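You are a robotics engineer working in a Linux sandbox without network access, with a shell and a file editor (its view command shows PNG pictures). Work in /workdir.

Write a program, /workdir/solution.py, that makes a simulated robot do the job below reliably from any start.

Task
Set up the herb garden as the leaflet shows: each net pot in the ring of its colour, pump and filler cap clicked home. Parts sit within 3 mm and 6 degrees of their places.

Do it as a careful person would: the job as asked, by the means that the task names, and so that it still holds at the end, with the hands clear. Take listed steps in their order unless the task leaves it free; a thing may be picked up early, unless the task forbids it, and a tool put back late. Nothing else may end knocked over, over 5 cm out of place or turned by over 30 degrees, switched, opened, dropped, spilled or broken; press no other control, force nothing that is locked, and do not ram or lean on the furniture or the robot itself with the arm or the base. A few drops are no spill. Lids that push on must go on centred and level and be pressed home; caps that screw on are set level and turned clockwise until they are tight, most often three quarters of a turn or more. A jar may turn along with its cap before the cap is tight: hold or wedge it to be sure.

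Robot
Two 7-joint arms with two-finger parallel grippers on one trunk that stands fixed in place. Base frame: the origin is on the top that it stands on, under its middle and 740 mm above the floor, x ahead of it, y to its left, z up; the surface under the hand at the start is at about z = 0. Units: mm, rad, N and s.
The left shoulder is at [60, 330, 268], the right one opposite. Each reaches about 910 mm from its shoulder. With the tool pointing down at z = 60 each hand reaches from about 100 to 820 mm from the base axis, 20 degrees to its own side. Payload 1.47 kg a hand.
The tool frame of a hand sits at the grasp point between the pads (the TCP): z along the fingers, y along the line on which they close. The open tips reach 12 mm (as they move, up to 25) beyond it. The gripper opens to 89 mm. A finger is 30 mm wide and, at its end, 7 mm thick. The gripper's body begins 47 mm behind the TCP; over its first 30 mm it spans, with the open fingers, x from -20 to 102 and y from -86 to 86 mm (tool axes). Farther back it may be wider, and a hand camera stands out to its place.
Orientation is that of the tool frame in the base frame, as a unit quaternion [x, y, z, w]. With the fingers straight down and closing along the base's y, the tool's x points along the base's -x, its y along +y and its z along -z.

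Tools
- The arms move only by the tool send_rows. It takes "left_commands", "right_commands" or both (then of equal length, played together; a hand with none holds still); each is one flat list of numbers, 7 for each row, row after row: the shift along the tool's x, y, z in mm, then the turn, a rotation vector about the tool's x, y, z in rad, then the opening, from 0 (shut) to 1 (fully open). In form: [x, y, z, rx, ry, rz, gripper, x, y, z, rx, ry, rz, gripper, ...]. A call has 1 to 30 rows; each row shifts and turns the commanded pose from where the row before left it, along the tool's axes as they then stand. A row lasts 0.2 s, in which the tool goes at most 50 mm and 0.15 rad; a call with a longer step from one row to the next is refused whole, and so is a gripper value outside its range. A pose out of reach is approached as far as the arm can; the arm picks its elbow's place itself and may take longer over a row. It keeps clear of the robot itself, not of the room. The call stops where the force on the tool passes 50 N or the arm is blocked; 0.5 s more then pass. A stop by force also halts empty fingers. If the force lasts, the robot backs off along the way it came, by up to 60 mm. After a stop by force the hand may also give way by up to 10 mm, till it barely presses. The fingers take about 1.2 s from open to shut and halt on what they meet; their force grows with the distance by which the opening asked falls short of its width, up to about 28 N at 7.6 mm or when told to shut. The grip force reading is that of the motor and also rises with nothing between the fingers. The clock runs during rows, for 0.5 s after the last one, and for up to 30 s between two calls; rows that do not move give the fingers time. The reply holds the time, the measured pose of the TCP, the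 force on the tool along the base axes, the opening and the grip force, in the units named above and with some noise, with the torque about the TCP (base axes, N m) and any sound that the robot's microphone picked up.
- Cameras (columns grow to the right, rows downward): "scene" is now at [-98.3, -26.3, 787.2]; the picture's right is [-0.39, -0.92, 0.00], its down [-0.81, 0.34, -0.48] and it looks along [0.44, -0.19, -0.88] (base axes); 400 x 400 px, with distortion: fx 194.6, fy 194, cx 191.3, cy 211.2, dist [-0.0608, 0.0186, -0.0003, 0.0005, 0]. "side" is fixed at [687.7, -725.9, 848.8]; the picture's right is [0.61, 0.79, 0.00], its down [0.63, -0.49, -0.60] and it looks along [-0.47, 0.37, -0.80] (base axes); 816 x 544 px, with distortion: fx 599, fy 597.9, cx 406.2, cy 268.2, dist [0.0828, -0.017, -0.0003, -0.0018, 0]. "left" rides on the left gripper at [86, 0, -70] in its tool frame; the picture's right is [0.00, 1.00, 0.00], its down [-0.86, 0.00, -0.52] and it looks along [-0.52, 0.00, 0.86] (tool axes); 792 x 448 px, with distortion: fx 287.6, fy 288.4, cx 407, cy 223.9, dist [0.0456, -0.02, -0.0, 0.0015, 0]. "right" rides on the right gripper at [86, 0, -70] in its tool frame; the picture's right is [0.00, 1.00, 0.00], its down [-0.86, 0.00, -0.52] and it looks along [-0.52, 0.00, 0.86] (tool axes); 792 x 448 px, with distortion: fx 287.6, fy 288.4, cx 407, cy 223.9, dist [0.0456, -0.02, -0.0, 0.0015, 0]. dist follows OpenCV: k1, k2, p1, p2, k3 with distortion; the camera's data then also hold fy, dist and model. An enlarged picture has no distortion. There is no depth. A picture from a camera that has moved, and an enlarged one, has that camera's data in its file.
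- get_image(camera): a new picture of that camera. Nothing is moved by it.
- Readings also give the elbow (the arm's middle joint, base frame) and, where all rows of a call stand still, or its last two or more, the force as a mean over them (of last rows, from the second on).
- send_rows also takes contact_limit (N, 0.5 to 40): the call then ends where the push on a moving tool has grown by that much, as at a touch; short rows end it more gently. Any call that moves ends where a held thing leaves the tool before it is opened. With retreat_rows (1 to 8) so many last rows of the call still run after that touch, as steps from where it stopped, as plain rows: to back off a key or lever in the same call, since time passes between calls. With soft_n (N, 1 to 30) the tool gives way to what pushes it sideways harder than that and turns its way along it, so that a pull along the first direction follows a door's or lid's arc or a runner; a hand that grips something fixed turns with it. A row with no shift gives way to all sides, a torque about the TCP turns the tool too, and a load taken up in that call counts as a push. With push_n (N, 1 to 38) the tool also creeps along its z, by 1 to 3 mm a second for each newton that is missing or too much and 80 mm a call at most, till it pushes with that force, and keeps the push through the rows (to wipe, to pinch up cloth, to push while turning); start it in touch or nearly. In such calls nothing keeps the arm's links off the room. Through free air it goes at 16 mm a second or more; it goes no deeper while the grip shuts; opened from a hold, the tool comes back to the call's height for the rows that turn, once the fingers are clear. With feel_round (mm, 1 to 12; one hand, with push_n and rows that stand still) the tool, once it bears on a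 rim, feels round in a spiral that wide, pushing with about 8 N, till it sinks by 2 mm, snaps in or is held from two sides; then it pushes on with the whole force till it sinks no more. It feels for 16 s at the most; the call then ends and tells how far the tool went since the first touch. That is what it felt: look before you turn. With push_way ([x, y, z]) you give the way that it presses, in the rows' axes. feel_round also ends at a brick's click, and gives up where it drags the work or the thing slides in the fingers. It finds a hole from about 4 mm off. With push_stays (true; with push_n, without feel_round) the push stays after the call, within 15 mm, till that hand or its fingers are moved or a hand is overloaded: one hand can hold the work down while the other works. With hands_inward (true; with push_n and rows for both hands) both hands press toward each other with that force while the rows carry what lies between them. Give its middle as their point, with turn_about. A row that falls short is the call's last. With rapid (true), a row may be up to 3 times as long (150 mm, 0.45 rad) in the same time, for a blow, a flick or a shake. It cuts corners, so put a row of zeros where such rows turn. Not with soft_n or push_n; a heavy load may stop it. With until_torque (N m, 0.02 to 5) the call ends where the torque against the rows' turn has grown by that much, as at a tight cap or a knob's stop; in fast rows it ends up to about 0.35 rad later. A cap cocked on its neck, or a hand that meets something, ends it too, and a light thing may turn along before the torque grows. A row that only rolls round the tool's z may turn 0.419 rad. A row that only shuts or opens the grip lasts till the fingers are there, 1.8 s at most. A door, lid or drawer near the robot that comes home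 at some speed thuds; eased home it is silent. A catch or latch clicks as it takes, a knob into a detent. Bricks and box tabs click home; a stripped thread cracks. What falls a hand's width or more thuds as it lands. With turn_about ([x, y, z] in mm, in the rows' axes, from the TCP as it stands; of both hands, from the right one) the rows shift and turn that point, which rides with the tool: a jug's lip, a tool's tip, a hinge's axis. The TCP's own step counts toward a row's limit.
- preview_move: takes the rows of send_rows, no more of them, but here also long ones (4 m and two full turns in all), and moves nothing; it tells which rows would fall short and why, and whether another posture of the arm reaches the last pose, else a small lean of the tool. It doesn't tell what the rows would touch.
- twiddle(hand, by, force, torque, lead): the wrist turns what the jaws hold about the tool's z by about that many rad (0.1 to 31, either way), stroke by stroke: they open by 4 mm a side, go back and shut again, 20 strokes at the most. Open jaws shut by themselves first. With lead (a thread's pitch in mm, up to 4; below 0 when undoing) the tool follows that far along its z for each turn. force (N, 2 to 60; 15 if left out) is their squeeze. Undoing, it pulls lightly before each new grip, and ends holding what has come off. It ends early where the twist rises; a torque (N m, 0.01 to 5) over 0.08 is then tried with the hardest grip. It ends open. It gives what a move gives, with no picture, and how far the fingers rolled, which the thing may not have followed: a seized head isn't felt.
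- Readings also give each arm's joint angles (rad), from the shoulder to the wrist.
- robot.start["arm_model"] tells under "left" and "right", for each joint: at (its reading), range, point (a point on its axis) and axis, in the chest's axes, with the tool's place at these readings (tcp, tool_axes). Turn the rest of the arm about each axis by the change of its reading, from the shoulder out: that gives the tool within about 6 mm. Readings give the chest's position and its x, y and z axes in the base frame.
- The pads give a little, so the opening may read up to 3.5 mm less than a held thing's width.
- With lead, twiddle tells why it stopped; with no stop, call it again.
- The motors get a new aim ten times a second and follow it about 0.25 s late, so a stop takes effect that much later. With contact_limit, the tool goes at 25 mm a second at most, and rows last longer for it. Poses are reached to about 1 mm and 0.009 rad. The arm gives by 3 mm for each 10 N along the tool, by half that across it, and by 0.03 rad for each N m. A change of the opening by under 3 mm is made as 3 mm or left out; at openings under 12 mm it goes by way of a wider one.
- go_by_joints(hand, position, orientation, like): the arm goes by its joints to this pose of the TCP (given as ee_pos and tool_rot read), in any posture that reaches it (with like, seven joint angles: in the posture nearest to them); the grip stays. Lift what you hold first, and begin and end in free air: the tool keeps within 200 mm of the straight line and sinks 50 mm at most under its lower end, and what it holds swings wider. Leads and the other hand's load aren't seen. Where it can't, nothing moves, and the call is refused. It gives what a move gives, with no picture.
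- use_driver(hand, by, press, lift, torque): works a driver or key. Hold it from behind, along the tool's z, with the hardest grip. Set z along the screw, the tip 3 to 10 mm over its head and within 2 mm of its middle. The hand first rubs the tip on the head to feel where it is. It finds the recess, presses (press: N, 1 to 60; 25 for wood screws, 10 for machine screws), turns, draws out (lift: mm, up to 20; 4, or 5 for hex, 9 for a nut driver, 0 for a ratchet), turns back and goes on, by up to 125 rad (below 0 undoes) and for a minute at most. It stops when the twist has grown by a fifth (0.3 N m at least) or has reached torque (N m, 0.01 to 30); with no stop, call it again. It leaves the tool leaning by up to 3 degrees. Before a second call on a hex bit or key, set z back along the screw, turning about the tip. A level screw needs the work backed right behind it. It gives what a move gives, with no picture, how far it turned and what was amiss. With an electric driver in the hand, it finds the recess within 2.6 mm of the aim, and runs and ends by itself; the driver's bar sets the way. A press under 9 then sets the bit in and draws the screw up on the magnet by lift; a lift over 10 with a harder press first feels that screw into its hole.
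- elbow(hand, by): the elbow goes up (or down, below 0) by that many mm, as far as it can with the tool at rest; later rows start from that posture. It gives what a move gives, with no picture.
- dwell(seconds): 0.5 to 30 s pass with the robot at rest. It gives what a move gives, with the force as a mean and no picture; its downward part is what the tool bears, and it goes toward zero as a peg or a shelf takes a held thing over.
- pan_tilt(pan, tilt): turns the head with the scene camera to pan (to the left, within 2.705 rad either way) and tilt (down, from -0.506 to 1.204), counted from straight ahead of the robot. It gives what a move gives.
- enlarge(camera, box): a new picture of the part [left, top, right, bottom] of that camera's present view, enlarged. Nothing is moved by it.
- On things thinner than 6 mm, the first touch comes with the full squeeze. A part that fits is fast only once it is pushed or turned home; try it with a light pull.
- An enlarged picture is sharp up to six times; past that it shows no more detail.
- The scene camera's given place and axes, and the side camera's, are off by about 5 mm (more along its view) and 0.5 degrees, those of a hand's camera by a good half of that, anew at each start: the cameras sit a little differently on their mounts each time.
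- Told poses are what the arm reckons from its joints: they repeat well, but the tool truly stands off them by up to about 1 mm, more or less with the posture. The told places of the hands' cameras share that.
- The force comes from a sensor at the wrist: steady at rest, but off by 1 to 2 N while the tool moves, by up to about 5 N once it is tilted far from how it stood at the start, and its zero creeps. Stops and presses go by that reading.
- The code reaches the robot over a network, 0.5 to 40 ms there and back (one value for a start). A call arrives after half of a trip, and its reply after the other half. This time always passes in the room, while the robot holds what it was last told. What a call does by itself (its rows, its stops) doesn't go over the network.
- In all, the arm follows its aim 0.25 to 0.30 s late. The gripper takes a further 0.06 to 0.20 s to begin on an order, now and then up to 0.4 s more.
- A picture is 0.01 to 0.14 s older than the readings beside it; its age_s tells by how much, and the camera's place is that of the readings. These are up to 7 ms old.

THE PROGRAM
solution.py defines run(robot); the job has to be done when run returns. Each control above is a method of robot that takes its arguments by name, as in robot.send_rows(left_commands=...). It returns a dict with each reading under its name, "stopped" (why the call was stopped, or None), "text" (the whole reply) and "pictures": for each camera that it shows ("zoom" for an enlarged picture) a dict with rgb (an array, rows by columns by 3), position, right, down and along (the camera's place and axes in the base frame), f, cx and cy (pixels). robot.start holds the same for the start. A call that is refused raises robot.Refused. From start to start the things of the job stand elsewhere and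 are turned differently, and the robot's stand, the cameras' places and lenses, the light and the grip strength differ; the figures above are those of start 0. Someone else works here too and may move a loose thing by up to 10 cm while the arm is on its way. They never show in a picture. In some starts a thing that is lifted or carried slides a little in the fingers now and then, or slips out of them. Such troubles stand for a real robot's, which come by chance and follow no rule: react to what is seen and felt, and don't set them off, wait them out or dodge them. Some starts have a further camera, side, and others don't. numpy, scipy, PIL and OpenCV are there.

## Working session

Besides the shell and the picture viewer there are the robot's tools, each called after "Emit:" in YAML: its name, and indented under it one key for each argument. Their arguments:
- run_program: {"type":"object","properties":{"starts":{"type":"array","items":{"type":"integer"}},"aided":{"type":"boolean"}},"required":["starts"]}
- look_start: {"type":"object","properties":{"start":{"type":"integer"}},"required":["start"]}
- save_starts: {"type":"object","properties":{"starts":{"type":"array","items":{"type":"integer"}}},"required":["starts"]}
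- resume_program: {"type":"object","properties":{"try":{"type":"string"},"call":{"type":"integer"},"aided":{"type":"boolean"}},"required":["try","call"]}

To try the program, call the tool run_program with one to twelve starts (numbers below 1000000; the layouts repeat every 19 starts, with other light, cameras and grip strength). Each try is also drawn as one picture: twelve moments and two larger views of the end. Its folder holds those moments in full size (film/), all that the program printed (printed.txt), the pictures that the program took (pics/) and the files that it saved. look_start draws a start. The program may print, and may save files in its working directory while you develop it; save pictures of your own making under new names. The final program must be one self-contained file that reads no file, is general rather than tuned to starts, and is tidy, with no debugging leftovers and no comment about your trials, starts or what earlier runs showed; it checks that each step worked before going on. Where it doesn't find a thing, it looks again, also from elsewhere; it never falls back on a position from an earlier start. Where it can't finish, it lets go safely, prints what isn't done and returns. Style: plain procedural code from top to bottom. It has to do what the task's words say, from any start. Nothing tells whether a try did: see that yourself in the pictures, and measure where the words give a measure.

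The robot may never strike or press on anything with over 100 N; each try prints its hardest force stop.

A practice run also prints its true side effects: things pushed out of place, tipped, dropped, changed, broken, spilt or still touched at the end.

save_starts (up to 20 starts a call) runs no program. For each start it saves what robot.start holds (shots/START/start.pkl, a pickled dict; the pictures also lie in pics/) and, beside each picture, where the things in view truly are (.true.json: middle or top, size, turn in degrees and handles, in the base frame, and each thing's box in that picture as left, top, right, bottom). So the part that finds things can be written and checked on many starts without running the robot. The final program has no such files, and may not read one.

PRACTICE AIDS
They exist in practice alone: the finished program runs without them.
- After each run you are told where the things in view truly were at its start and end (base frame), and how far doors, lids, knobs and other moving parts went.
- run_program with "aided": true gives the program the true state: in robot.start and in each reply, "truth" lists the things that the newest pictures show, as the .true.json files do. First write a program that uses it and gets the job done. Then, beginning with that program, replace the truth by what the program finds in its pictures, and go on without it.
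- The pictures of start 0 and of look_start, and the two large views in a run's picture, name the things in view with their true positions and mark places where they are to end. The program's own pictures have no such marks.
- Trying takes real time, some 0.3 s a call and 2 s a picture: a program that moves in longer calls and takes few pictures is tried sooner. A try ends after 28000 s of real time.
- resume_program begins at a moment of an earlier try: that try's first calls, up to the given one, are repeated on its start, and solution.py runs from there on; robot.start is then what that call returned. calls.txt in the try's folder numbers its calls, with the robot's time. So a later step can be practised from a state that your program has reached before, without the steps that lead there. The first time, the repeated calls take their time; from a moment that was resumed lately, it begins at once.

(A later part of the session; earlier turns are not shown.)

```bash
cd /workdir; wc -l src/*.py tail.py; cat src/a_base.py src/b_fit.py
```

```text
  240 src/a_base.py
  215 src/b_fit.py
  217 src/c_find.py
  117 src/d_move.py
  419 src/e_world.py
  200 src/f_plan.py
  369 src/g_hand.py
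  110 tail.py
 1887 total
"""Sets up the herb garden: float, pump, deck, pots, plugs, domes, cap, post, lamp.

Every part is found and measured by fitting its shape to the edges in pictures of the hand cameras.
Poses are 4 x 4 matrices in the base frame; lengths are in mm and angles in rad.
"""
import re
from contextlib import suppress
from itertools import product
from types import SimpleNamespace

import cv2
import numpy as np
from numpy.linalg import inv as inverse
from scipy.linalg import block_diag
from scipy.optimize import least_squares, linear_sum_assignment
from scipy.spatial import ConvexHull
from scipy.spatial.transform import Rotation

UP = np.array([0.0, 0.0, 1.0])
DOWN = np.diag([-1.0, 1.0, -1.0])
HANDS = ("left", "right")
OTHER = {"left": "right", "right": "left"}
SIDE = {"left": 1, "right": -1}
SHOULDER = {"left": np.array([60.0, 330.0]), "right": np.array([60.0, -330.0])}
FULL_WIDTH = 88.8

state = SimpleNamespace()


class Trouble(Exception):
    """A step did not work out, but may do so at another try."""


class Hopeless(Exception):
    """The job cannot be finished."""


# ---------------------------------------------------------------- poses

def rot(vector):
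    return Rotation.from_rotvec(np.asarray(vector, float)).as_matrix()


def rotvec(matrix):
    return Rotation.from_matrix(matrix[:3, :3]).as_rotvec()


def about_z(angle):
    return rot([0, 0, angle])


def about_y(angle):
    return rot([0, angle, 0])


def frame(position=(0, 0, 0), axes=None):
    pose = np.eye(4)
    pose[:3, 3] = position
    if axes is not None:
        pose[:3, :3] = axes
    return pose


def apply(pose, points):
    return np.asarray(points, float) @ pose[:3, :3].T + pose[:3, 3]


def shifted(pose, by):
    return frame(pose[:3, 3] + by, pose[:3, :3])


def unit(vector):
    return vector / np.maximum(np.linalg.norm(vector, axis=-1, keepdims=True), 1e-9)


def wrap(angle):
    return (angle + np.pi) % (2 * np.pi) - np.pi


def turn_between(a, b):
    """The rotation vector that takes direction a to direction b the shortest way."""
    axis = np.cross(a, b)
    return unit(axis) * np.arctan2(np.linalg.norm(axis), np.dot(a, b))


def angle_between(a, b):
    return np.linalg.norm(rotvec(a @ inverse(b)))


def heading(pose):
    return np.arctan2(pose[1, 0], pose[0, 0])


def lean(pose):
    """The angle between a part's own z axis and the vertical."""
    return np.arccos(np.clip(pose[2, 2], -1, 1))


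def grid(xs, ys, zs=(0.0,)):
    return np.stack(np.meshgrid(xs, ys, zs, indexing="ij"), -1).reshape(-1, 3).astype(float)


# ---------------------------------------------------------------- shapes

def block(x0, x1, y0, y1, z0, z1):
    return grid((x0, x1), (y0, y1), (z0, z1))


def circle(radius, z, x=0.0, y=0.0, count=32):
    angles = np.arange(count) * 2 * np.pi / count
    return np.stack([x + radius * np.cos(angles), y + radius * np.sin(angles), np.full(count, float(z))], 1)


def rectangle(x0, x1, y0, y1, z):
    return np.array([(x0, y0, z), (x1, y0, z), (x1, y1, z), (x0, y1, z)], float)


def lathe(*profile, x=0.0, y=0.0):
    return np.vstack([circle(radius, z, x, y) for radius, z in profile])


def hull_planes(corners):
    return np.unique(ConvexHull(corners).equations.round(5), axis=0)


def make_shape(solids, holes=(), spacing=1.5, white=False, clear=False):
    """Samples the edges of convex solids and of holes or marks in their level faces.

    The top faces of a white shape are brighter than whatever borders on them. A clear shape hides nothing, and its
    holes are seen from below.
    """
    edges = []
    for corners in solids:
        hull = ConvexHull(corners)
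        for face, (triangle, neighbours) in enumerate(zip(hull.simplices, hull.neighbors)):
            for k, other in enumerate(neighbours):
                first, second = hull.equations[face, :3], hull.equations[other, :3]
                if other > face and first @ second < 0.9999:
                    off_top = second if first[2] > 0.99 else first if second[2] > 0.99 else 0 * UP
                    edges.append((*corners[np.delete(triangle, k)], first, second, off_top))
    facing = -UP if clear else UP
    for outline in holes:
        edges += [(a, b, facing, facing, np.cross(UP, unit(b - a))) for a, b in zip(outline, np.roll(outline, -1, 0))]
    samples = []
    for a, b, *normals in edges:
        count = max(1, round(np.linalg.norm(b - a) / spacing))
        samples += [(a + (b - a) * (k + 0.5) / count, unit(b - a), *normals) for k in range(count)]
    points, ways, first, second, off_top = np.array(samples).transpose(1, 0, 2)
    bend = (first * second).sum(1)
    corners, hulls = np.vstack(solids), [hull_planes(solid) for solid in solids]
    inside, skin = [], [points[::max(1, round(3 / spacing))]]
    for solid, planes in zip(solids, hulls):
        low, high = solid.min(0), solid.max(0)
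        filling = grid(*(np.linspace(a, b, int((b - a) / (2 * spacing)) + 3) for a, b in zip(low, high)))
        heights = filling @ planes[:, :3].T + planes[:, 3]
        depth = -heights.max(1)
        inside.append(filling[depth > 1])
        skin.append((filling + depth[:, None] * planes[heights.argmax(1), :3])[(depth > -0.01) & (depth < spacing)])
    return {"points": points, "ways": ways, "first": first, "second": second, "darker": off_top * white,
            "sharp": (bend < 0.9) | (bend > 0.99995), "solids": solids, "corners": corners,
            "hulls": [] if clear else hulls, "inside": np.vstack(inside), "skin": np.vstack(skin),
            "middle": (corners.min(0) + corners.max(0)) / 2, "radius": np.linalg.norm(np.ptp(corners, axis=0)) / 2}


def hidden(hulls, eye, points):
    """Which points lie behind any of the convex hulls as seen from the eye."""
    result = np.zeros(len(points), bool)
    for planes in hulls:
        start = planes[:, :3] @ eye + planes[:, 3] + 0.05
        slope = (points - eye) @ planes[:, :3].T
        crossing = -start / np.where(np.abs(slope) < 1e-9, 1e-9, slope)
        enter = np.where(slope < -1e-9, crossing, 0).max(1)
        leave = np.where(slope >= -1e-9, crossing, 1).min(1)
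        result |= (enter < leave) & (enter < 0.999)
    return result


# Tank, deck and lamp have x towards their back and y along their length. The origin lies in the middle of a
# part's foot; that of the lamp lies on its top, over the socket.
RING_Y = (84.0, 28.0, -28.0, -84.0)
RING_X = 18.0
POT_COLOURS = ("yellow", "orange", "green", "purple")
FLOOR_Z, LEDGE_Z, RIM_Z = 8.0, 56.0, 64.5
CUP_AT = (-32.0, 100.0, FLOOR_Z)
PEG_AT = (-32.0, -50.0, FLOOR_Z)
FILLER_AT = (-33.0, -100.0, 5.0)
SOCKET_X, SOCKET_Z = 72.5, 20.0

SHAPES = {
    "tank": make_shape(
        [block(-60, -56, -130, 130, 4, RIM_Z), block(56, 60, -130, 130, 4, RIM_Z),
         block(-60, 60, -130, -126, 4, RIM_Z), block(-60, 60, 126, 130, 4, RIM_Z),
         block(-58, 58, -128, 128, 5, FLOOR_Z), block(60, 85, -12.5, 12.5, 4, RIM_Z),
         block(-56, 56, 120, 126, 4, LEDGE_Z), block(-56, 56, -126, -120, 4, LEDGE_Z),
         lathe((15.6, FLOOR_Z), (15.6, 22), x=CUP_AT[0], y=CUP_AT[1]),
         lathe((4, FLOOR_Z), (4, 17), (3.2, 18), x=PEG_AT[0], y=PEG_AT[1])],
        [rectangle(SOCKET_X - 8.3, SOCKET_X + 8.3, -8.3, 8.3, RIM_Z), circle(13.4, 22, *CUP_AT[:2]),
         rectangle(-56, 56, -120, 120, FLOOR_Z + 0.1)[::-1]],
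        spacing=3, white=True),
    "deck": make_shape(
        [block(-54.8, 54.8, -124.8, 124.8, 0, 5), block(-49.6, -38.4, -34.5, 34.5, 5, 22.5)],
        [circle(radius, 5, RING_X, y) for radius in (27, 18.8) for y in RING_Y]
        + [circle(4.8, 5, *CUP_AT[:2]), circle(9, 5, *FILLER_AT[:2])], spacing=3),
    "lamp": make_shape(
        [block(-75.5, -35.5, -109.7, 109.7, -13.6, 0), block(-35.5, 12.3, -12.3, 12.3, -14, 0),
         block(-12.3, 12.3, -12.3, 12.3, -38, -14)], [rectangle(-58.5, -52.5, -100, 100, 0)], spacing=3, white=True),
    "post": make_shape([np.vstack([block(-8, 8, -8, 8, 1.4, 168.6), block(-6.6, 6.6, -6.6, 6.6, 0, 170)])], spacing=2),
    "float": make_shape([lathe((12, 0), (12, 25.5), (8, 29.5)), lathe((3, 29.5), (3, 67.7), (1, 70))]),
    "pump": make_shape([lathe((16, 0), (16, 26.5), (14.5, 28)), lathe((5, 28), (5, 39), (4, 40))]),
    "pot": make_shape([lathe((13.1, 0), (18, 34)), lathe((21.2, 34), (21.2, 44))], [circle(16.65, 44)]),
    "plug": make_shape([lathe((10.2, 0), (14.2, 36), (14.2, 54))], [circle(4, 54)]),
    "dome": make_shape([lathe((25, 0), (25, 32.5), (22, 36))], [circle(22.5, 0), circle(25, 32.5)], clear=True),
    "cap": make_shape([lathe((8.8, 0), (8.8, 5.3)), lathe((12.4, 5.3), (12.4, 16.5), (11, 18))]),
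    "leaflet": make_shape([np.vstack([block(0, 150, -210, 210, 0, 3), block(140, 150, -210, 210, 285, 290)])],
                          spacing=8),
    "rack": make_shape([block(-14, 14, -14, 14, 0, 30), block(-110, -20, 35, 45, 0, 25),
                        block(-110, -20, 155, 165, 0, 25)], spacing=3),
    "column": make_shape([lathe((64, 0), (64, 12)), lathe((50, 12), (50, 160)), lathe((62, 160), (62, 330))], spacing=8),
    "pole": make_shape([lathe((50, 0), (50, 110)), lathe((18, 110), (18, 600))], spacing=8),
}


def tip_reach(width):
    """How far the fingertips reach beyond the TCP at an opening: they move on an arc."""
    return np.sqrt(55 ** 2 - (width / 2 - 9) ** 2) - 30.6


def finger_boxes(width, widest=None):
    """Boxes (tool frame) that hold the fingers and their links at all openings from width to widest."""
    inner, outer = width / 2, (widest or width) / 2
    tip, back = tip_reach(max(width, 18)), tip_reach(widest or width)
    one = [(-15, 15, inner, outer + 7, back - 41, tip), (-10, 10, inner, outer + 14, back - 42, tip - 9),
           (-12, 12, inner + 2, outer + 24, back - 55, tip - 38),
           (-10, 10, inner + 10, min(outer + 52, 86), back - 85, tip - 52)]
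    return one + [(x0, x1, -y1, -y0, z0, z1) for x0, x1, y0, y1, z0, z1 in one]


BODY_BOXES = [(-24, 24, -52, 52, -85, -47), (-38, 38, -55, 55, -185, -85), (-56, -30, -22, 22, -119, -79),
              (-48, 48, -48, 48, -300, -185)]
CAMERA_BOXES = [(72, 108, -14, 14, -100, -65), (30, 80, -8, 8, -130, -85)]


# ---------------------------------------------------------------- fitting shapes to pictures

def camera_pose(picture):
    axes = np.stack([picture["right"], picture["down"], picture["along"]], 1)
    return frame(picture["position"], Rotation.from_matrix(axes).as_matrix())


def make_view(hand, picture):
    """An enlarged (undistorted) picture with all that is needed to measure in it.

    The camera is placed by the tool's reading, so that pictures and moves share one frame.
    """
    tool = tool_pose(hand)
    told = frame(apply(tool, state.camera_on_tool[hand][:3, 3]), camera_pose(picture)[:3, :3])
    own = [block(*np.add(box, (-1, 1) * 3)) for box in finger_boxes(jaw_width(hand)) + BODY_BOXES[:1]]
    return {"hand": hand, "told": told, "tool": tool, "own": [hull_planes(box) for box in own],
            "fingers": [apply(tool, box) for box in own],
            "f": picture["f"], "centre": np.array([picture["cx"], picture["cy"]]), "rgb": picture["rgb"],
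            "smooth": cv2.GaussianBlur(picture["rgb"].astype(np.float32), (0, 0), 0.8)}


def camera(view):
    return view["told"] @ state.mount[view["hand"]]


def project(view, points):
    local = apply(inverse(camera(view)), points)
    return view["centre"] + view["f"] * local[..., :2] / np.maximum(local[..., 2:], 1)


def in_sight(view, points, blockers=()):
    """Which points are in the picture and neither behind the hand nor behind a blocker (kind, pose)."""
    pixels = project(view, points)
    result = (pixels > 3).all(1) & (pixels < np.array(view["rgb"].shape[1::-1]) - 4).all(1)
    eye = camera(view)[:3, 3]
    for hulls, pose in [(view["own"], view["tool"])] + [(SHAPES[kind]["hulls"], pose) for kind, pose in blockers]:
        if result.any():
            back = inverse(pose)
            result[result] = ~hidden(hulls, apply(back, eye), apply(back, points[result]))
    return result


def in_the_way(kind, pose, views, things):
    """Those of the things (kind, pose) that may hide some of a part in the views."""
    centre, radius = middle(kind, pose), SHAPES[kind]["radius"]
    sight = np.vstack([np.linspace(centre, camera(view)[:3, 3], 20) for view in views])
    return [(other, at) for other, at in things
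            if np.linalg.norm(sight - middle(other, at), axis=1).min() < radius + SHAPES[other]["radius"] + 10]


def edges_in_view(kind, pose, view, blockers=()):
    """The edge samples of a part that a view shows, or None.

    "rate" is how many pixels an edge moves along its normal for each mm that its point moves.
    """
    shape, seen_from = SHAPES[kind], camera(view)
    rays = apply(inverse(pose), seen_from[:3, 3]) - shape["points"]
    first, second = (rays * shape["first"]).sum(1) > 0, (rays * shape["second"]).sum(1) > 0
    chosen = np.flatnonzero((first != second) | (first & shape["sharp"]))
    chosen = chosen[in_sight(view, apply(pose, shape["points"][chosen]), [(kind, pose), *blockers])]
    if len(chosen) < 8:
        return None
    points = apply(pose, shape["points"][chosen])
    pixels = project(view, points)
    along, darker = (project(view, points + 0.1 * shape[key][chosen] @ pose[:3, :3].T) - pixels
                     for key in ("ways", "darker"))
    normals = unit(along)[:, ::-1] * [-1, 1]
    local = apply(inverse(seen_from), points)
    rate = view["f"] / local[:, 2:] * np.column_stack([normals, -(normals * local[:, :2]).sum(1) / local[:, 2]])
    return {"points": points, "pixels": pixels, "normals": normals, "rate": rate @ seen_from[:3, :3].T,
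            "falling": np.sign((darker * normals).sum(1)), "scale": view["f"] / np.median(local[:, 2])}


def edge_strengths(view, edges, count, step=1.0):
    """The change of colour across each edge sample, at offsets of -count to count steps along its normal."""
    offsets = np.arange(-count - 1, count + 2)[None, :, None] * step
    normals = edges["normals"]
    line = edges["pixels"][:, None] + offsets * normals[:, None]
    colours = sum(cv2.remap(view["smooth"], (line + beside * normals[:, None, ::-1] * [1, -1]).astype(np.float32),
                            None, cv2.INTER_LINEAR, borderMode=cv2.BORDER_REPLICATE) for beside in (-1.5, 0, 1.5))
    change = (colours[:, 2:] - colours[:, :-2]) / 6
    falling = edges["falling"][:, None]
    return np.where(falling == 0, np.linalg.norm(change, axis=2), np.maximum(0, -falling * change.sum(2) / 1.7))


def edge_offsets(view, edges, count):
    """For each edge sample, the offset (pixels) of the likeliest edge near it, and how sure that edge is."""
    strength = edge_strengths(view, edges, count + 1)
    inner, offsets = strength[:, 1:-1], np.arange(-count, count + 1)
    peaks = (inner >= strength[:, :-2]) & (inner > strength[:, 2:]) & (inner > 1.5)
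    merit = peaks * np.sqrt(np.minimum(inner, 20)) * np.exp(-0.5 * (offsets / (0.6 * count)) ** 2)
    rows, best = np.arange(len(merit)), merit.argmax(1)
    before, peak, after = (strength[rows, best + k] for k in range(3))
    found = merit[rows, best] > 0
    offset = offsets[best] + 0.5 * (before - after) / np.minimum(before - 2 * peak + after, -1e-6)
    return found * offset, found * np.minimum(peak / 6, 1)


def doubt(shift, turn, shift_axes=np.eye(3), turn_axes=np.eye(3)):
    """How far a pose may be off (one standard deviation): shifts along and turns about the given axes."""
    return block_diag(shift_axes[:3, :3] * shift, turn_axes[:3, :3] * turn)


def middle(kind, pose):
    return apply(pose, SHAPES[kind]["middle"])


def nudged(kind, pose, twist):
    """The pose shifted by twist[:3] and turned by twist[3:] about the part's middle."""
    axes = rot(twist[3:]) @ pose[:3, :3]
    return frame(middle(kind, pose) + twist[:3] - axes @ SHAPES[kind]["middle"], axes)


def twist_rates(edges, about):
    return np.hstack([edges["rate"], np.cross(edges["points"] - about, edges["rate"])])


def rough_fit(kind, pose, views, spread, blockers=()):
    """Searches the whole spread, by random trials that narrow down, for the pose whose edges match best."""
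    count, rates, tables = 24, [], []
    for view in views:
        edges = edges_in_view(kind, pose, view, blockers)
        if edges:
            rate = twist_rates(edges, middle(kind, pose)) @ spread
            step = max(0.6, 3 * np.percentile(np.linalg.norm(rate, axis=1), 90) / count)
            strength = edge_strengths(view, edges, count, step)
            rates.append(rate / step)
            tables.append(strength / (strength + 5 * max(1, step)))
    if not rates:
        return pose
    every = slice(None, None, 1 + sum(map(len, rates)) // 500)
    rates, table = np.vstack(rates)[every], np.vstack(tables)[every].astype(np.float32)
    best, chance = np.zeros((1, 6)), np.random.default_rng(0)
    for blur, width in ((2.0, 1.0), (1.3, 0.4), (0.8, 0.15), (0.5, 0.06)):
        trials = best[chance.integers(len(best), size=1200)] + width * chance.normal(size=(1200, 6))
        columns = np.clip(np.rint(trials @ rates.T).astype(int) + count, 0, 2 * count)
        merit = cv2.GaussianBlur(table, (13, 1), blur)[np.arange(len(rates)), columns].mean(1)
        best = trials[np.argsort(0.002 * (trials ** 2).sum(1) - merit)[:15]]
    return nudged(kind, pose, spread @ best[0])


def edge_weights(edges, offset, sure, count):
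    """Robust weights; all the samples of one view together count as about twenty independent ones."""
    noise = max(0.35, 0.08 * edges["scale"])
    return sure / (1 + (3 * offset / count) ** 2) ** 2 * min(1, 20 / len(sure)) / noise ** 2


def fit(kind, guess, views, spread, blockers=(), rough=1):
    """The pose, within about the spread of the guess, at which the part's edges lie on those in the views."""
    pose = guess
    for k in range(rough):
        pose = rough_fit(kind, pose, views, spread * 0.4 ** k, blockers)
    off = np.linalg.pinv(spread) @ np.r_[middle(kind, pose) - middle(kind, guess), rotvec(pose @ inverse(guess))]
    for count in (5, 4, 3, 3):
        matrix, vector = np.eye(6), -off
        for view in views:
            edges = edges_in_view(kind, pose, view, blockers)
            if edges:
                offset, sure = edge_offsets(view, edges, count)
                rates = twist_rates(edges, middle(kind, pose)) @ spread
                weighted = rates.T * edge_weights(edges, offset, sure, count)
                matrix, vector = matrix + weighted @ rates, vector + weighted @ offset
        off = off + np.linalg.solve(matrix, vector)
        pose = nudged(kind, guess, spread @ off)
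    return pose


def edge_support(kind, pose, views, blockers=()):
    """The share of the part's visible edges that the views confirm; each view may be a little off as a whole."""
    votes, total = 0, 10
    for view in views:
        edges = edges_in_view(kind, pose, view, blockers)
        if edges:
            slack = max(1.0, 0.35 * edges["scale"])
            offset, sure = edge_offsets(view, edges, int(2 * slack) + 2)
            shifts = grid(*[np.linspace(-1.2, 1.2, 7) * slack] * 2)[:, :2]
            votes += ((np.abs(offset - shifts @ edges["normals"].T) < 0.8 * slack) @ np.minimum(1, 2 * sure)).max()
            total += len(offset)
    return votes / total


def calibrate(hand, tank, views):
    """Works out how a hand's camera truly sits on its mount, from views of the tank from all sides."""
    limits = np.r_[3, 3, 5, 0.006, 0.006, 0.006, 20, 20, 0.1]
    marks = rectangle(-60, 60, -100, 100, RIM_Z)
    singles = [fit("tank", tank, [view], doubt((4, 4, 5), (0.002, 0.002, 0.012)), rough=2) for view in views]
    targets = [project(view, apply(single, marks)) for view, single in zip(views, singles)]

    def use(unknowns):
        state.mount[hand] = frame(unknowns[:3], rot(unknowns[3:6]))
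        return nudged("tank", tank, np.r_[unknowns[6:8], 0, 0, 0, unknowns[8]])

    def mark_misses(unknowns):
        points = apply(use(unknowns), marks)
        return np.r_[np.ravel([project(view, points) for view in views]) - np.ravel(targets), unknowns / limits]

    def edge_misses(unknowns, matches):
        pose = use(unknowns)
        return np.concatenate([weights * ((project(view, apply(pose, points)) - pixels) * normals).sum(1)
                               for view, points, pixels, normals, weights in matches] + [unknowns / limits])

    unknowns = least_squares(mark_misses, np.zeros(9), loss="cauchy", x_scale=limits).x
    for count in (4, 3, 3):
        pose, matches = use(unknowns), []
        for view in views:
            edges = edges_in_view("tank", pose, view)
            if edges:
                offset, sure = edge_offsets(view, edges, count)
                matches.append((view, apply(inverse(pose), edges["points"]),
                                edges["pixels"] + offset[:, None] * edges["normals"], edges["normals"],
                                np.sqrt(edge_weights(edges, offset, sure, count))))
        unknowns = least_squares(edge_misses, unknowns, x_scale=limits, args=(matches,)).x
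    return use(unknowns)
```

```bash
cd /workdir; cat src/c_find.py src/d_move.py
```

```text
# ---------------------------------------------------------------- finding the parts

CELL = 2.0
PLAN_X, PLAN_Y = np.arange(-60, 700, CELL), np.arange(-820, 820, CELL)

# Ranges of hue (degrees), saturation and value, once the tank has been made white.
COLOURS = {
    "green": [(95, 150, 0.4, 1, 0.04, 9)],
    "purple": [(250, 310, 0.4, 1, 0.03, 9)],
    "yellow": [(43, 72, 0.52, 1, 0.25, 9), (31, 43, 0.78, 1, 0.2, 9)],
    "orange": [(4, 33, 0.7, 1, 0.2, 9)],
    "red": [(-14, 8, 0.5, 1, 0.22, 9)],
    "brown": [(5, 28, 0.35, 0.92, 0.2, 0.56), (0, 35, 0.4, 1, 0.03, 0.2)],
    "blue": [(200, 240, 0.32, 1, 0.12, 9), (205, 235, 0.22, 1, 0.7, 9)],
    "black and blue": [(-30, 45, 0, 0.35, 0, 0.55), (180, 330, 0, 0.35, 0, 0.55), (-30, 330, 0, 0.8, 0, 0.16),
                       (200, 240, 0.32, 1, 0.12, 9)],
    "white": [(-30, 330, 0, 0.2, 0.68, 9), (180, 260, 0, 0.35, 0.95, 9)],
    "white and green": [(-30, 330, 0, 0.2, 0.68, 9), (180, 260, 0, 0.35, 0.95, 9), (95, 150, 0.3, 1, 0.4, 9)],
}
# How far each kind of part leans in the ways in which it can come to rest.
RESTS = {"float": (0, 1.57), "pump": (0, 1.57), "pot": (0, 1.38, np.pi), "plug": (0, 1.455, np.pi),
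         "dome": (0, 1.57, np.pi), "cap": (0, 1.57, np.pi), "lamp": (0, -0.35), "post": (1.57, 1.25, 0.9)}
# The parts without a colour of their own are found by their level edges. For each way of resting, the usual one
# first: the height of the foot above the ground and of those edges above the foot, the turns to try (degrees), the
# number of guesses, and by how much each may be turned.
OUTLINES = {"deck": [(16, 5, range(-180, 180, 4), 2, (0.005, 0.005, 0.03)),
                     (0, 5, range(-180, 180, 4), 2, (0.1, 0.1, 0.05))],
            "post": [(4, 170, range(-45, 45, 10), 8, (0.005, 0.005, 0.1))],
            "dome": [(2, 34, [0], 6, 0.1), (8, 34, [0], 12, 0.1)]}


def plan_point(index, z):
    return np.array([PLAN_X[index[0]], PLAN_Y[index[1]], z])


def plan_cells(points):
    """Column and row in the plan."""
    return (points[..., 1::-1] - [PLAN_Y[0], PLAN_X[0]]) / CELL


def paint(image, outlines, value):
    for outline in outlines:
        cv2.fillConvexPoly(image, cv2.convexHull(np.clip(8 * outline, -1e6, 1e6).astype(np.int32)), value, shift=3)
    return image


def outlines_in(view, kind, pose):
    return [project(view, apply(pose, solid)) for solid in SHAPES[kind]["solids"]]


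def from_above(view, image, z):
    """An image of the view redrawn on the level plane at height z, and the mask of what it covers."""
    lens = np.array([[view["f"], 0, view["centre"][0]], [0, view["f"], view["centre"][1]], [0, 0, 1]])
    to_pixels = lens @ inverse(camera(view))[:3] @ [[0, CELL, PLAN_X[0]], [CELL, 0, PLAN_Y[0]], [0, 0, z], [0, 0, 1]]
    free = paint(np.ones(image.shape[:2], np.float32), [project(view, box) for box in view["fingers"]], 0)
    flags = cv2.INTER_LINEAR | cv2.WARP_INVERSE_MAP
    drawn, covered = (cv2.warpPerspective(each, to_pixels, (len(PLAN_Y), len(PLAN_X)), flags=flags)
                      for each in (image, free))
    depth = np.add.outer(to_pixels[2, 1] * np.arange(len(PLAN_X)), to_pixels[2, 0] * np.arange(len(PLAN_Y)))
    return drawn, cv2.erode(covered, np.ones((3, 3))) * (depth + to_pixels[2, 2] > 0) > 0.99


def peaks(scores, least, apart, most):
    """The indices of the highest scores that lie some way apart."""
    scores, found = scores.astype(np.float32), []
    while len(found) < most and scores.max() > least:
        found.append(np.unravel_index(scores.argmax(), scores.shape))
        cv2.circle(scores, (int(found[-1][1]), int(found[-1][0])), int(apart / CELL), -1, -1)
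    return found


def colours_at(views, points, blockers):
    colours = []
    for view in views:
        columns, rows = project(view, points[in_sight(view, points, blockers)]).astype(int).T
        colours += list(view["smooth"][rows, columns])
    return np.reshape(colours, (-1, 3))


def white_point(views, tank):
    """The colour of the tank's floor where it is brightest without being overexposed."""
    floor = apply(tank, grid(np.arange(-50, 51, 10), np.arange(-110, 111, 10), [FLOOR_Z + 0.1]))
    colours = colours_at(views, floor, [("tank", tank)])
    colours = colours[np.argsort(colours.max(1) % 250)[-len(colours) // 10:]]
    return np.median(colours / colours.mean(1, keepdims=True), 0).astype(np.float32) ** 0.85


def disc(diameter):
    return cv2.getStructuringElement(cv2.MORPH_ELLIPSE, (int(diameter / CELL) | 1,) * 2)


def map_table(views, tank):
    """Makes masks of the plan: where the table is, where it is bare and where boards lie on it."""
    around = apply(tank, grid([-80, 110, 130, 150], np.arange(-120, 121, 10)))
    votes = seen = 0
    for hand in HANDS:
        own = [view for view in views if view["hand"] == hand]
        colour = np.median(unit(colours_at(own, around, [("tank", tank)])), 0)
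        for view in own:
            alike = np.linalg.norm(unit(view["smooth"]) - colour, axis=2) < 0.06
            drawn, covered = from_above(view, alike.astype(np.float32), 0)
            votes, seen = votes + drawn * covered, seen + covered
    state.bare = cv2.morphologyEx((votes > 0.6 * seen).astype(np.uint8), cv2.MORPH_OPEN, disc(30))
    table = paint(state.bare.copy(), [np.argwhere(state.bare)[:, ::-1]], 1)
    state.table = cv2.erode(table, disc(40), borderValue=0)
    state.boards = cv2.morphologyEx(table - state.bare, cv2.MORPH_OPEN, disc(90))


def colour_mask(view, colour):
    if "hsv" not in view:
        balanced = view["smooth"] / state.white[view["hand"]] / 255
        hue, saturation, value = cv2.split(cv2.cvtColor(balanced, cv2.COLOR_RGB2HSV))
        view["hsv"] = cv2.merge([(hue + 30) % 360 - 30, saturation, value])
    return np.any([cv2.inRange(view["hsv"], limits[::2], limits[1::2]) for limits in COLOURS[colour]], 0)


def colour_plans(views, colour, z, blockers):
    """For each view, a plan that is positive where the colour is, negative where it is not and 0 where unknown."""
    plans = []
    for view in views:
        image = np.where(colour_mask(view, colour), 1, -0.7).astype(np.float32)
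        for kind, pose in blockers:
            if in_sight(view, apply(pose, SHAPES[kind]["points"][::10])).any():
                paint(image, outlines_in(view, kind, pose), 0)
        eye = camera(view)[:3, 3]
        shrink = cv2.getRotationMatrix2D(tuple(plan_cells(eye)), 0, 1 - z / eye[2])
        over_table = cv2.warpAffine(state.table, shrink, state.table.shape[::-1])
        plans.append(np.multiply(*from_above(view, image, z)) * over_table)
    return np.array(plans)


def colour_share(kind, colour, pose, views, blockers):
    """The share of a part's silhouettes that has its colour."""
    inside = matching = 0
    for view in views:
        points = apply(pose, SHAPES[kind]["inside"])
        columns, rows = project(view, points[in_sight(view, points, blockers)]).round().astype(int).T
        if len(rows):
            inside, matching = inside + len(rows), matching + colour_mask(view, colour)[rows, columns].sum()
    return matching / (inside + 5)


def resting(kind, spot, leaning, turn):
    """The pose of a part that rests with its middle over a spot of the ground."""
    axes = about_z(turn) @ about_y(leaning)
    return frame(spot - [*(axes @ SHAPES[kind]["middle"])[:2], (SHAPES[kind]["corners"] @ axes[2]).min()], axes)


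def silhouette_match(kind, pose, views, plans, index, z, reach):
    """Shifts a pose, by up to reach cells, to where its silhouettes cover most of the colour; gives score and pose."""
    half = int(np.ptp(SHAPES[kind]["corners"], axis=0).max() / 2 / CELL) + 14
    size, total = 2 * (half + reach) + 1, 0
    for view, plan in zip(views, plans):
        eye = camera(view)[:3, 3]
        rays = [apply(pose, solid) - eye for solid in SHAPES[kind]["solids"]]
        outlines = [plan_cells(eye + ray * (z - eye[2]) / ray[:, 2:]) - index[::-1] + half for ray in rays]
        stencil = paint(np.zeros((2 * half + 1,) * 2, np.float32), outlines, 1)
        window = cv2.getRectSubPix(plan, (size, size), (float(index[1]), float(index[0])))
        total = total + cv2.matchTemplate(window, stencil, cv2.TM_CCORR) / len(views)
    shift = CELL * (np.array(np.unravel_index(total.argmax(), total.shape)) - reach)
    return total.max(), shifted(pose, [*shift, 0])


def colour_guesses(kind, colour, views, ground, leanings, area, blockers):
    """For each patch of a part's colour, the score and the pose that explain it best at each leaning."""
    z, large = ground + 18, kind in ("lamp", "post")
    plans = colour_plans(views, colour, z, blockers)
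    marks = colour_plans(views, colour.split()[-1], z, blockers) if " " in colour else plans
    share, marked = ((each > 0).sum(0) / ((each != 0).sum(0) + 1.0) for each in (plans, marks))
    patches = np.maximum(0, cv2.GaussianBlur(share, (0, 0), 5) - (not large) * cv2.GaussianBlur(share, (0, 0), 16))
    patches = np.sqrt(patches * (cv2.GaussianBlur(marked, (0, 0), 3) + 0.03))
    guesses = []
    for index in peaks(patches * area, 0.08, 110 if large else 30, 5):
        seeing = [k for k, plan in enumerate(plans)
                  if np.abs(cv2.getRectSubPix(plan, (9, 9), (float(index[1]), float(index[0])))).mean() > 0.1]
        for leaning in leanings if seeing else ():
            turns = np.radians(np.arange(0, 360, 8 if large else 20 if 0 < leaning < 3 else 360))
            matches = [silhouette_match(kind, resting(kind, plan_point(index, ground), leaning, turn),
                                        [views[k] for k in seeing], plans[seeing], index, z, 55 if large else 12)
                       for turn in turns]
            for ends in ([matches] if len(turns) == 1 else opposite_ends(matches)):
                guesses.append(max(ends, key=lambda match: match[0]))
    return guesses


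def opposite_ends(matches):
    """Splits matches at evenly spaced turns into those near the best one and those that face the other way."""
    best, count = int(np.argmax([score for score, _ in matches])), len(matches)
    return [[matches[(best + side + k) % count] for k in (-1, 0, 1)] for side in (0, count // 2)]


def outline_guesses(kind, views, rest, z, turns, area, most):
    """Poses, shifted and turned from a pose of rest, whose level edges at height z match those seen from above."""
    field, count = 0, 0.3
    for view in views:
        drawn, covered = from_above(view, view["smooth"], z)
        gx, gy = (cv2.Sobel(drawn, -1, *order, scale=1 / 8) for order in ((0, 1), (1, 0)))
        xx, yy, xy = (gx * gx).sum(2), (gy * gy).sum(2), (gx * gy).sum(2)
        field = field + covered[..., None] * np.dstack([xx - yy, 2 * xy]) / (xx + yy + 9)[..., None]
        count = count + covered
    field = cv2.GaussianBlur((field / count[..., None]).astype(np.float32), (0, 0), 0.7)
    points, ways = apply(rest, SHAPES[kind]["points"]), SHAPES[kind]["ways"] @ rest[:3, :3].T
    level = (np.abs(points[:, 2] - z) < 4) & (np.abs(ways[:, 2]) < 0.1)
    half = int(np.linalg.norm(points[level, :2], axis=1).max() / CELL) + 2
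    scores = []
    for turn in turns:
        cells = np.rint(points[level] @ about_z(turn).T / CELL).astype(int)[:, :2] + half
        doubled = 2 * (np.arctan2(ways[level, 1], ways[level, 0]) + turn)
        stencil = np.zeros((2 * half + 1, 2 * half + 1, 2), np.float32)
        np.add.at(stencil, tuple(cells.T), -np.column_stack([np.cos(doubled), np.sin(doubled)]) / level.sum())
        scores.append(sum(cv2.filter2D(field[..., k], -1, stencil[..., k], borderType=cv2.BORDER_CONSTANT)
                          for k in range(2)))
    scores = np.array(scores)
    return [frame(plan_point(index, 0), about_z(turns[scores[(slice(None), *index)].argmax()])) @ rest
            for index in peaks(scores.max(0) * area, 0.1, 20, most)]


# ---------------------------------------------------------------- moving

def tool_pose(hand):
    return frame(state.reading[hand + "_ee_pos"], Rotation.from_quat(state.reading[hand + "_tool_rot"]).as_matrix())


def jaw_width(hand):
    return state.reading[hand + "_gripper_width"]


def pointing_down(position, yaw, pitch=0.0):
    """A tool pose; at yaw 0 the camera is on the robot's side of the fingers."""
    return frame(position, about_z(yaw) @ about_y(pitch) @ DOWN)


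def polar(hand, pose):
    """Radius, azimuth and height round the hand's shoulder, the wrist's roll and the tool's lean (two numbers)."""
    x, y = pose[:2, 3] - SHOULDER[hand]
    azimuth, tilt = np.arctan2(y, x), turn_between(-UP, pose[:3, 2])
    roll = wrap(heading(rot(-tilt) @ pose[:3, :3] @ DOWN) - azimuth - np.pi)
    return np.array([np.hypot(x, y), azimuth, pose[2, 3], roll, *(about_z(-azimuth) @ tilt)[:2]])


def from_polar(hand, place):
    radius, azimuth, z, roll, *tilt = place
    x, y = SHOULDER[hand] + radius * np.array([np.cos(azimuth), np.sin(azimuth)])
    return frame((x, y, z), about_z(azimuth) @ rot([*tilt, 0]) @ about_z(roll + np.pi) @ DOWN)


def upright(hand, pose):
    """The nearest pose in easy reach with the fingers straight down."""
    radius, azimuth, z, roll, *_ = polar(hand, pose)
    return from_polar(hand, (np.clip(radius, 260, 600), azimuth, z, roll, 0, 0))


def arc(hand, start, goal, step=40.0, turn=0.135):
    """Poses on a way round the shoulder, on which the wrist never rolls through its stop."""
    first = polar(hand, start)
    span = polar(hand, goal) - first
    length = np.linalg.norm([span[0], span[1] * (first[0] + max(span[0], 0)), span[2]])
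    leaning = np.linalg.norm([first[4:], first[4:] + span[4:]], axis=1).max()
    angle = np.hypot(span[1] + span[3], np.linalg.norm(span[4:])) + leaning * min(abs(span[1]), abs(span[3]))
    count = int(max(length / step, angle / turn)) + 1
    return [from_polar(hand, first + span * k / count) for k in range(1, count + 1)]


def line(start, goal, step=40.0):
    shift, turn = goal[:3, 3] - start[:3, 3], rotvec(goal @ inverse(start))
    count = int(max(np.linalg.norm(shift) / step, np.linalg.norm(turn) / 0.135)) + 1
    return [frame(start[:3, 3] + shift * k / count, rot(turn * k / count) @ start[:3, :3])
            for k in range(1, count + 1)]


def commands(hand, poses):
    steps = [inverse(a) @ b for a, b in zip([state.aim[hand], *poses], poses)]
    return {hand + "_commands": [float(x) for step in steps for x in (*step[:3, 3], *rotvec(step), state.opening[hand])]}


def play(hand, poses, **options):
    """Takes the tool through the poses; returns why it was stopped, if it was."""
    for first in range(0, len(poses), 30):
        batch = poses[first:first + 30]
        state.reading = state.robot.send_rows(**commands(hand, batch), **options)
        for sound in re.findall("snap|click|pop", state.reading["text"].partition("heard:")[2].split("\n")[0]):
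            state.snapped = sound != "pop"
        miss = inverse(batch[-1]) @ tool_pose(hand)
        far = np.linalg.norm(miss[:3, 3]) > 2 or np.linalg.norm(rotvec(miss)) > 0.02
        share = 1.0 if far or state.reading["stopped"] else 0.3
        state.aim[hand] = batch[-1] @ frame(share * miss[:3, 3], rot(share * rotvec(miss)))
        if state.held and "left the tool" in (state.reading["stopped"] or ""):
            raise Trouble(f"the {state.held.part.name} has slipped out")
        if state.reading["stopped"]:
            return state.reading["stopped"]
    return None


def follow(hand, poses):
    """Takes the tool through the poses and makes sure that it has arrived."""
    goal = poses[-1]
    for _ in range(3):
        stopped = play(hand, [*poses, goal])
        miss = inverse(goal) @ tool_pose(hand)
        distance, angle = np.linalg.norm(miss[:3, 3]), np.linalg.norm(rotvec(miss))
        if stopped or distance > 25 or angle > 0.15:
            break
        if distance < 2 and angle < 0.02:
            return
        poses = line(state.aim[hand], goal)
    raise Trouble(f"the {hand} hand did not arrive ({stopped or 'out of reach'})")


def in_reach(hand, *goals, skip=0):
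    """Whether the arm can go to each of the goals in turn; the ways to the first skip of them do not count."""
    poses, counted = [state.aim[hand]], 1
    for k, goal in enumerate(goals):
        poses += arc(hand, poses[-1], goal, 150, 0.6)
        counted = len(poses) - 1 if k < skip else counted
    chosen = np.unique(np.linspace(1, len(poses) - 1, 30).round().astype(int))
    try:
        text = state.robot.preview_move(**commands(hand, [poses[k] for k in chosen]))["text"]
    except state.robot.Refused:
        return False
    if "fall short" not in text:
        return True
    rows = re.findall(r"\d+", text.split("fall short")[1].split("(")[0])
    return bool(rows) and all(chosen[int(row) - 1] < counted for row in rows)


def set_jaws(hand, width):
    state.opening[hand] = float(np.clip(width / FULL_WIDTH, 0, 1))
    play(hand, [state.aim[hand]] * 2)


def at_height(pose, z):
    return shifted(pose, (z - pose[2, 3]) * UP)
```

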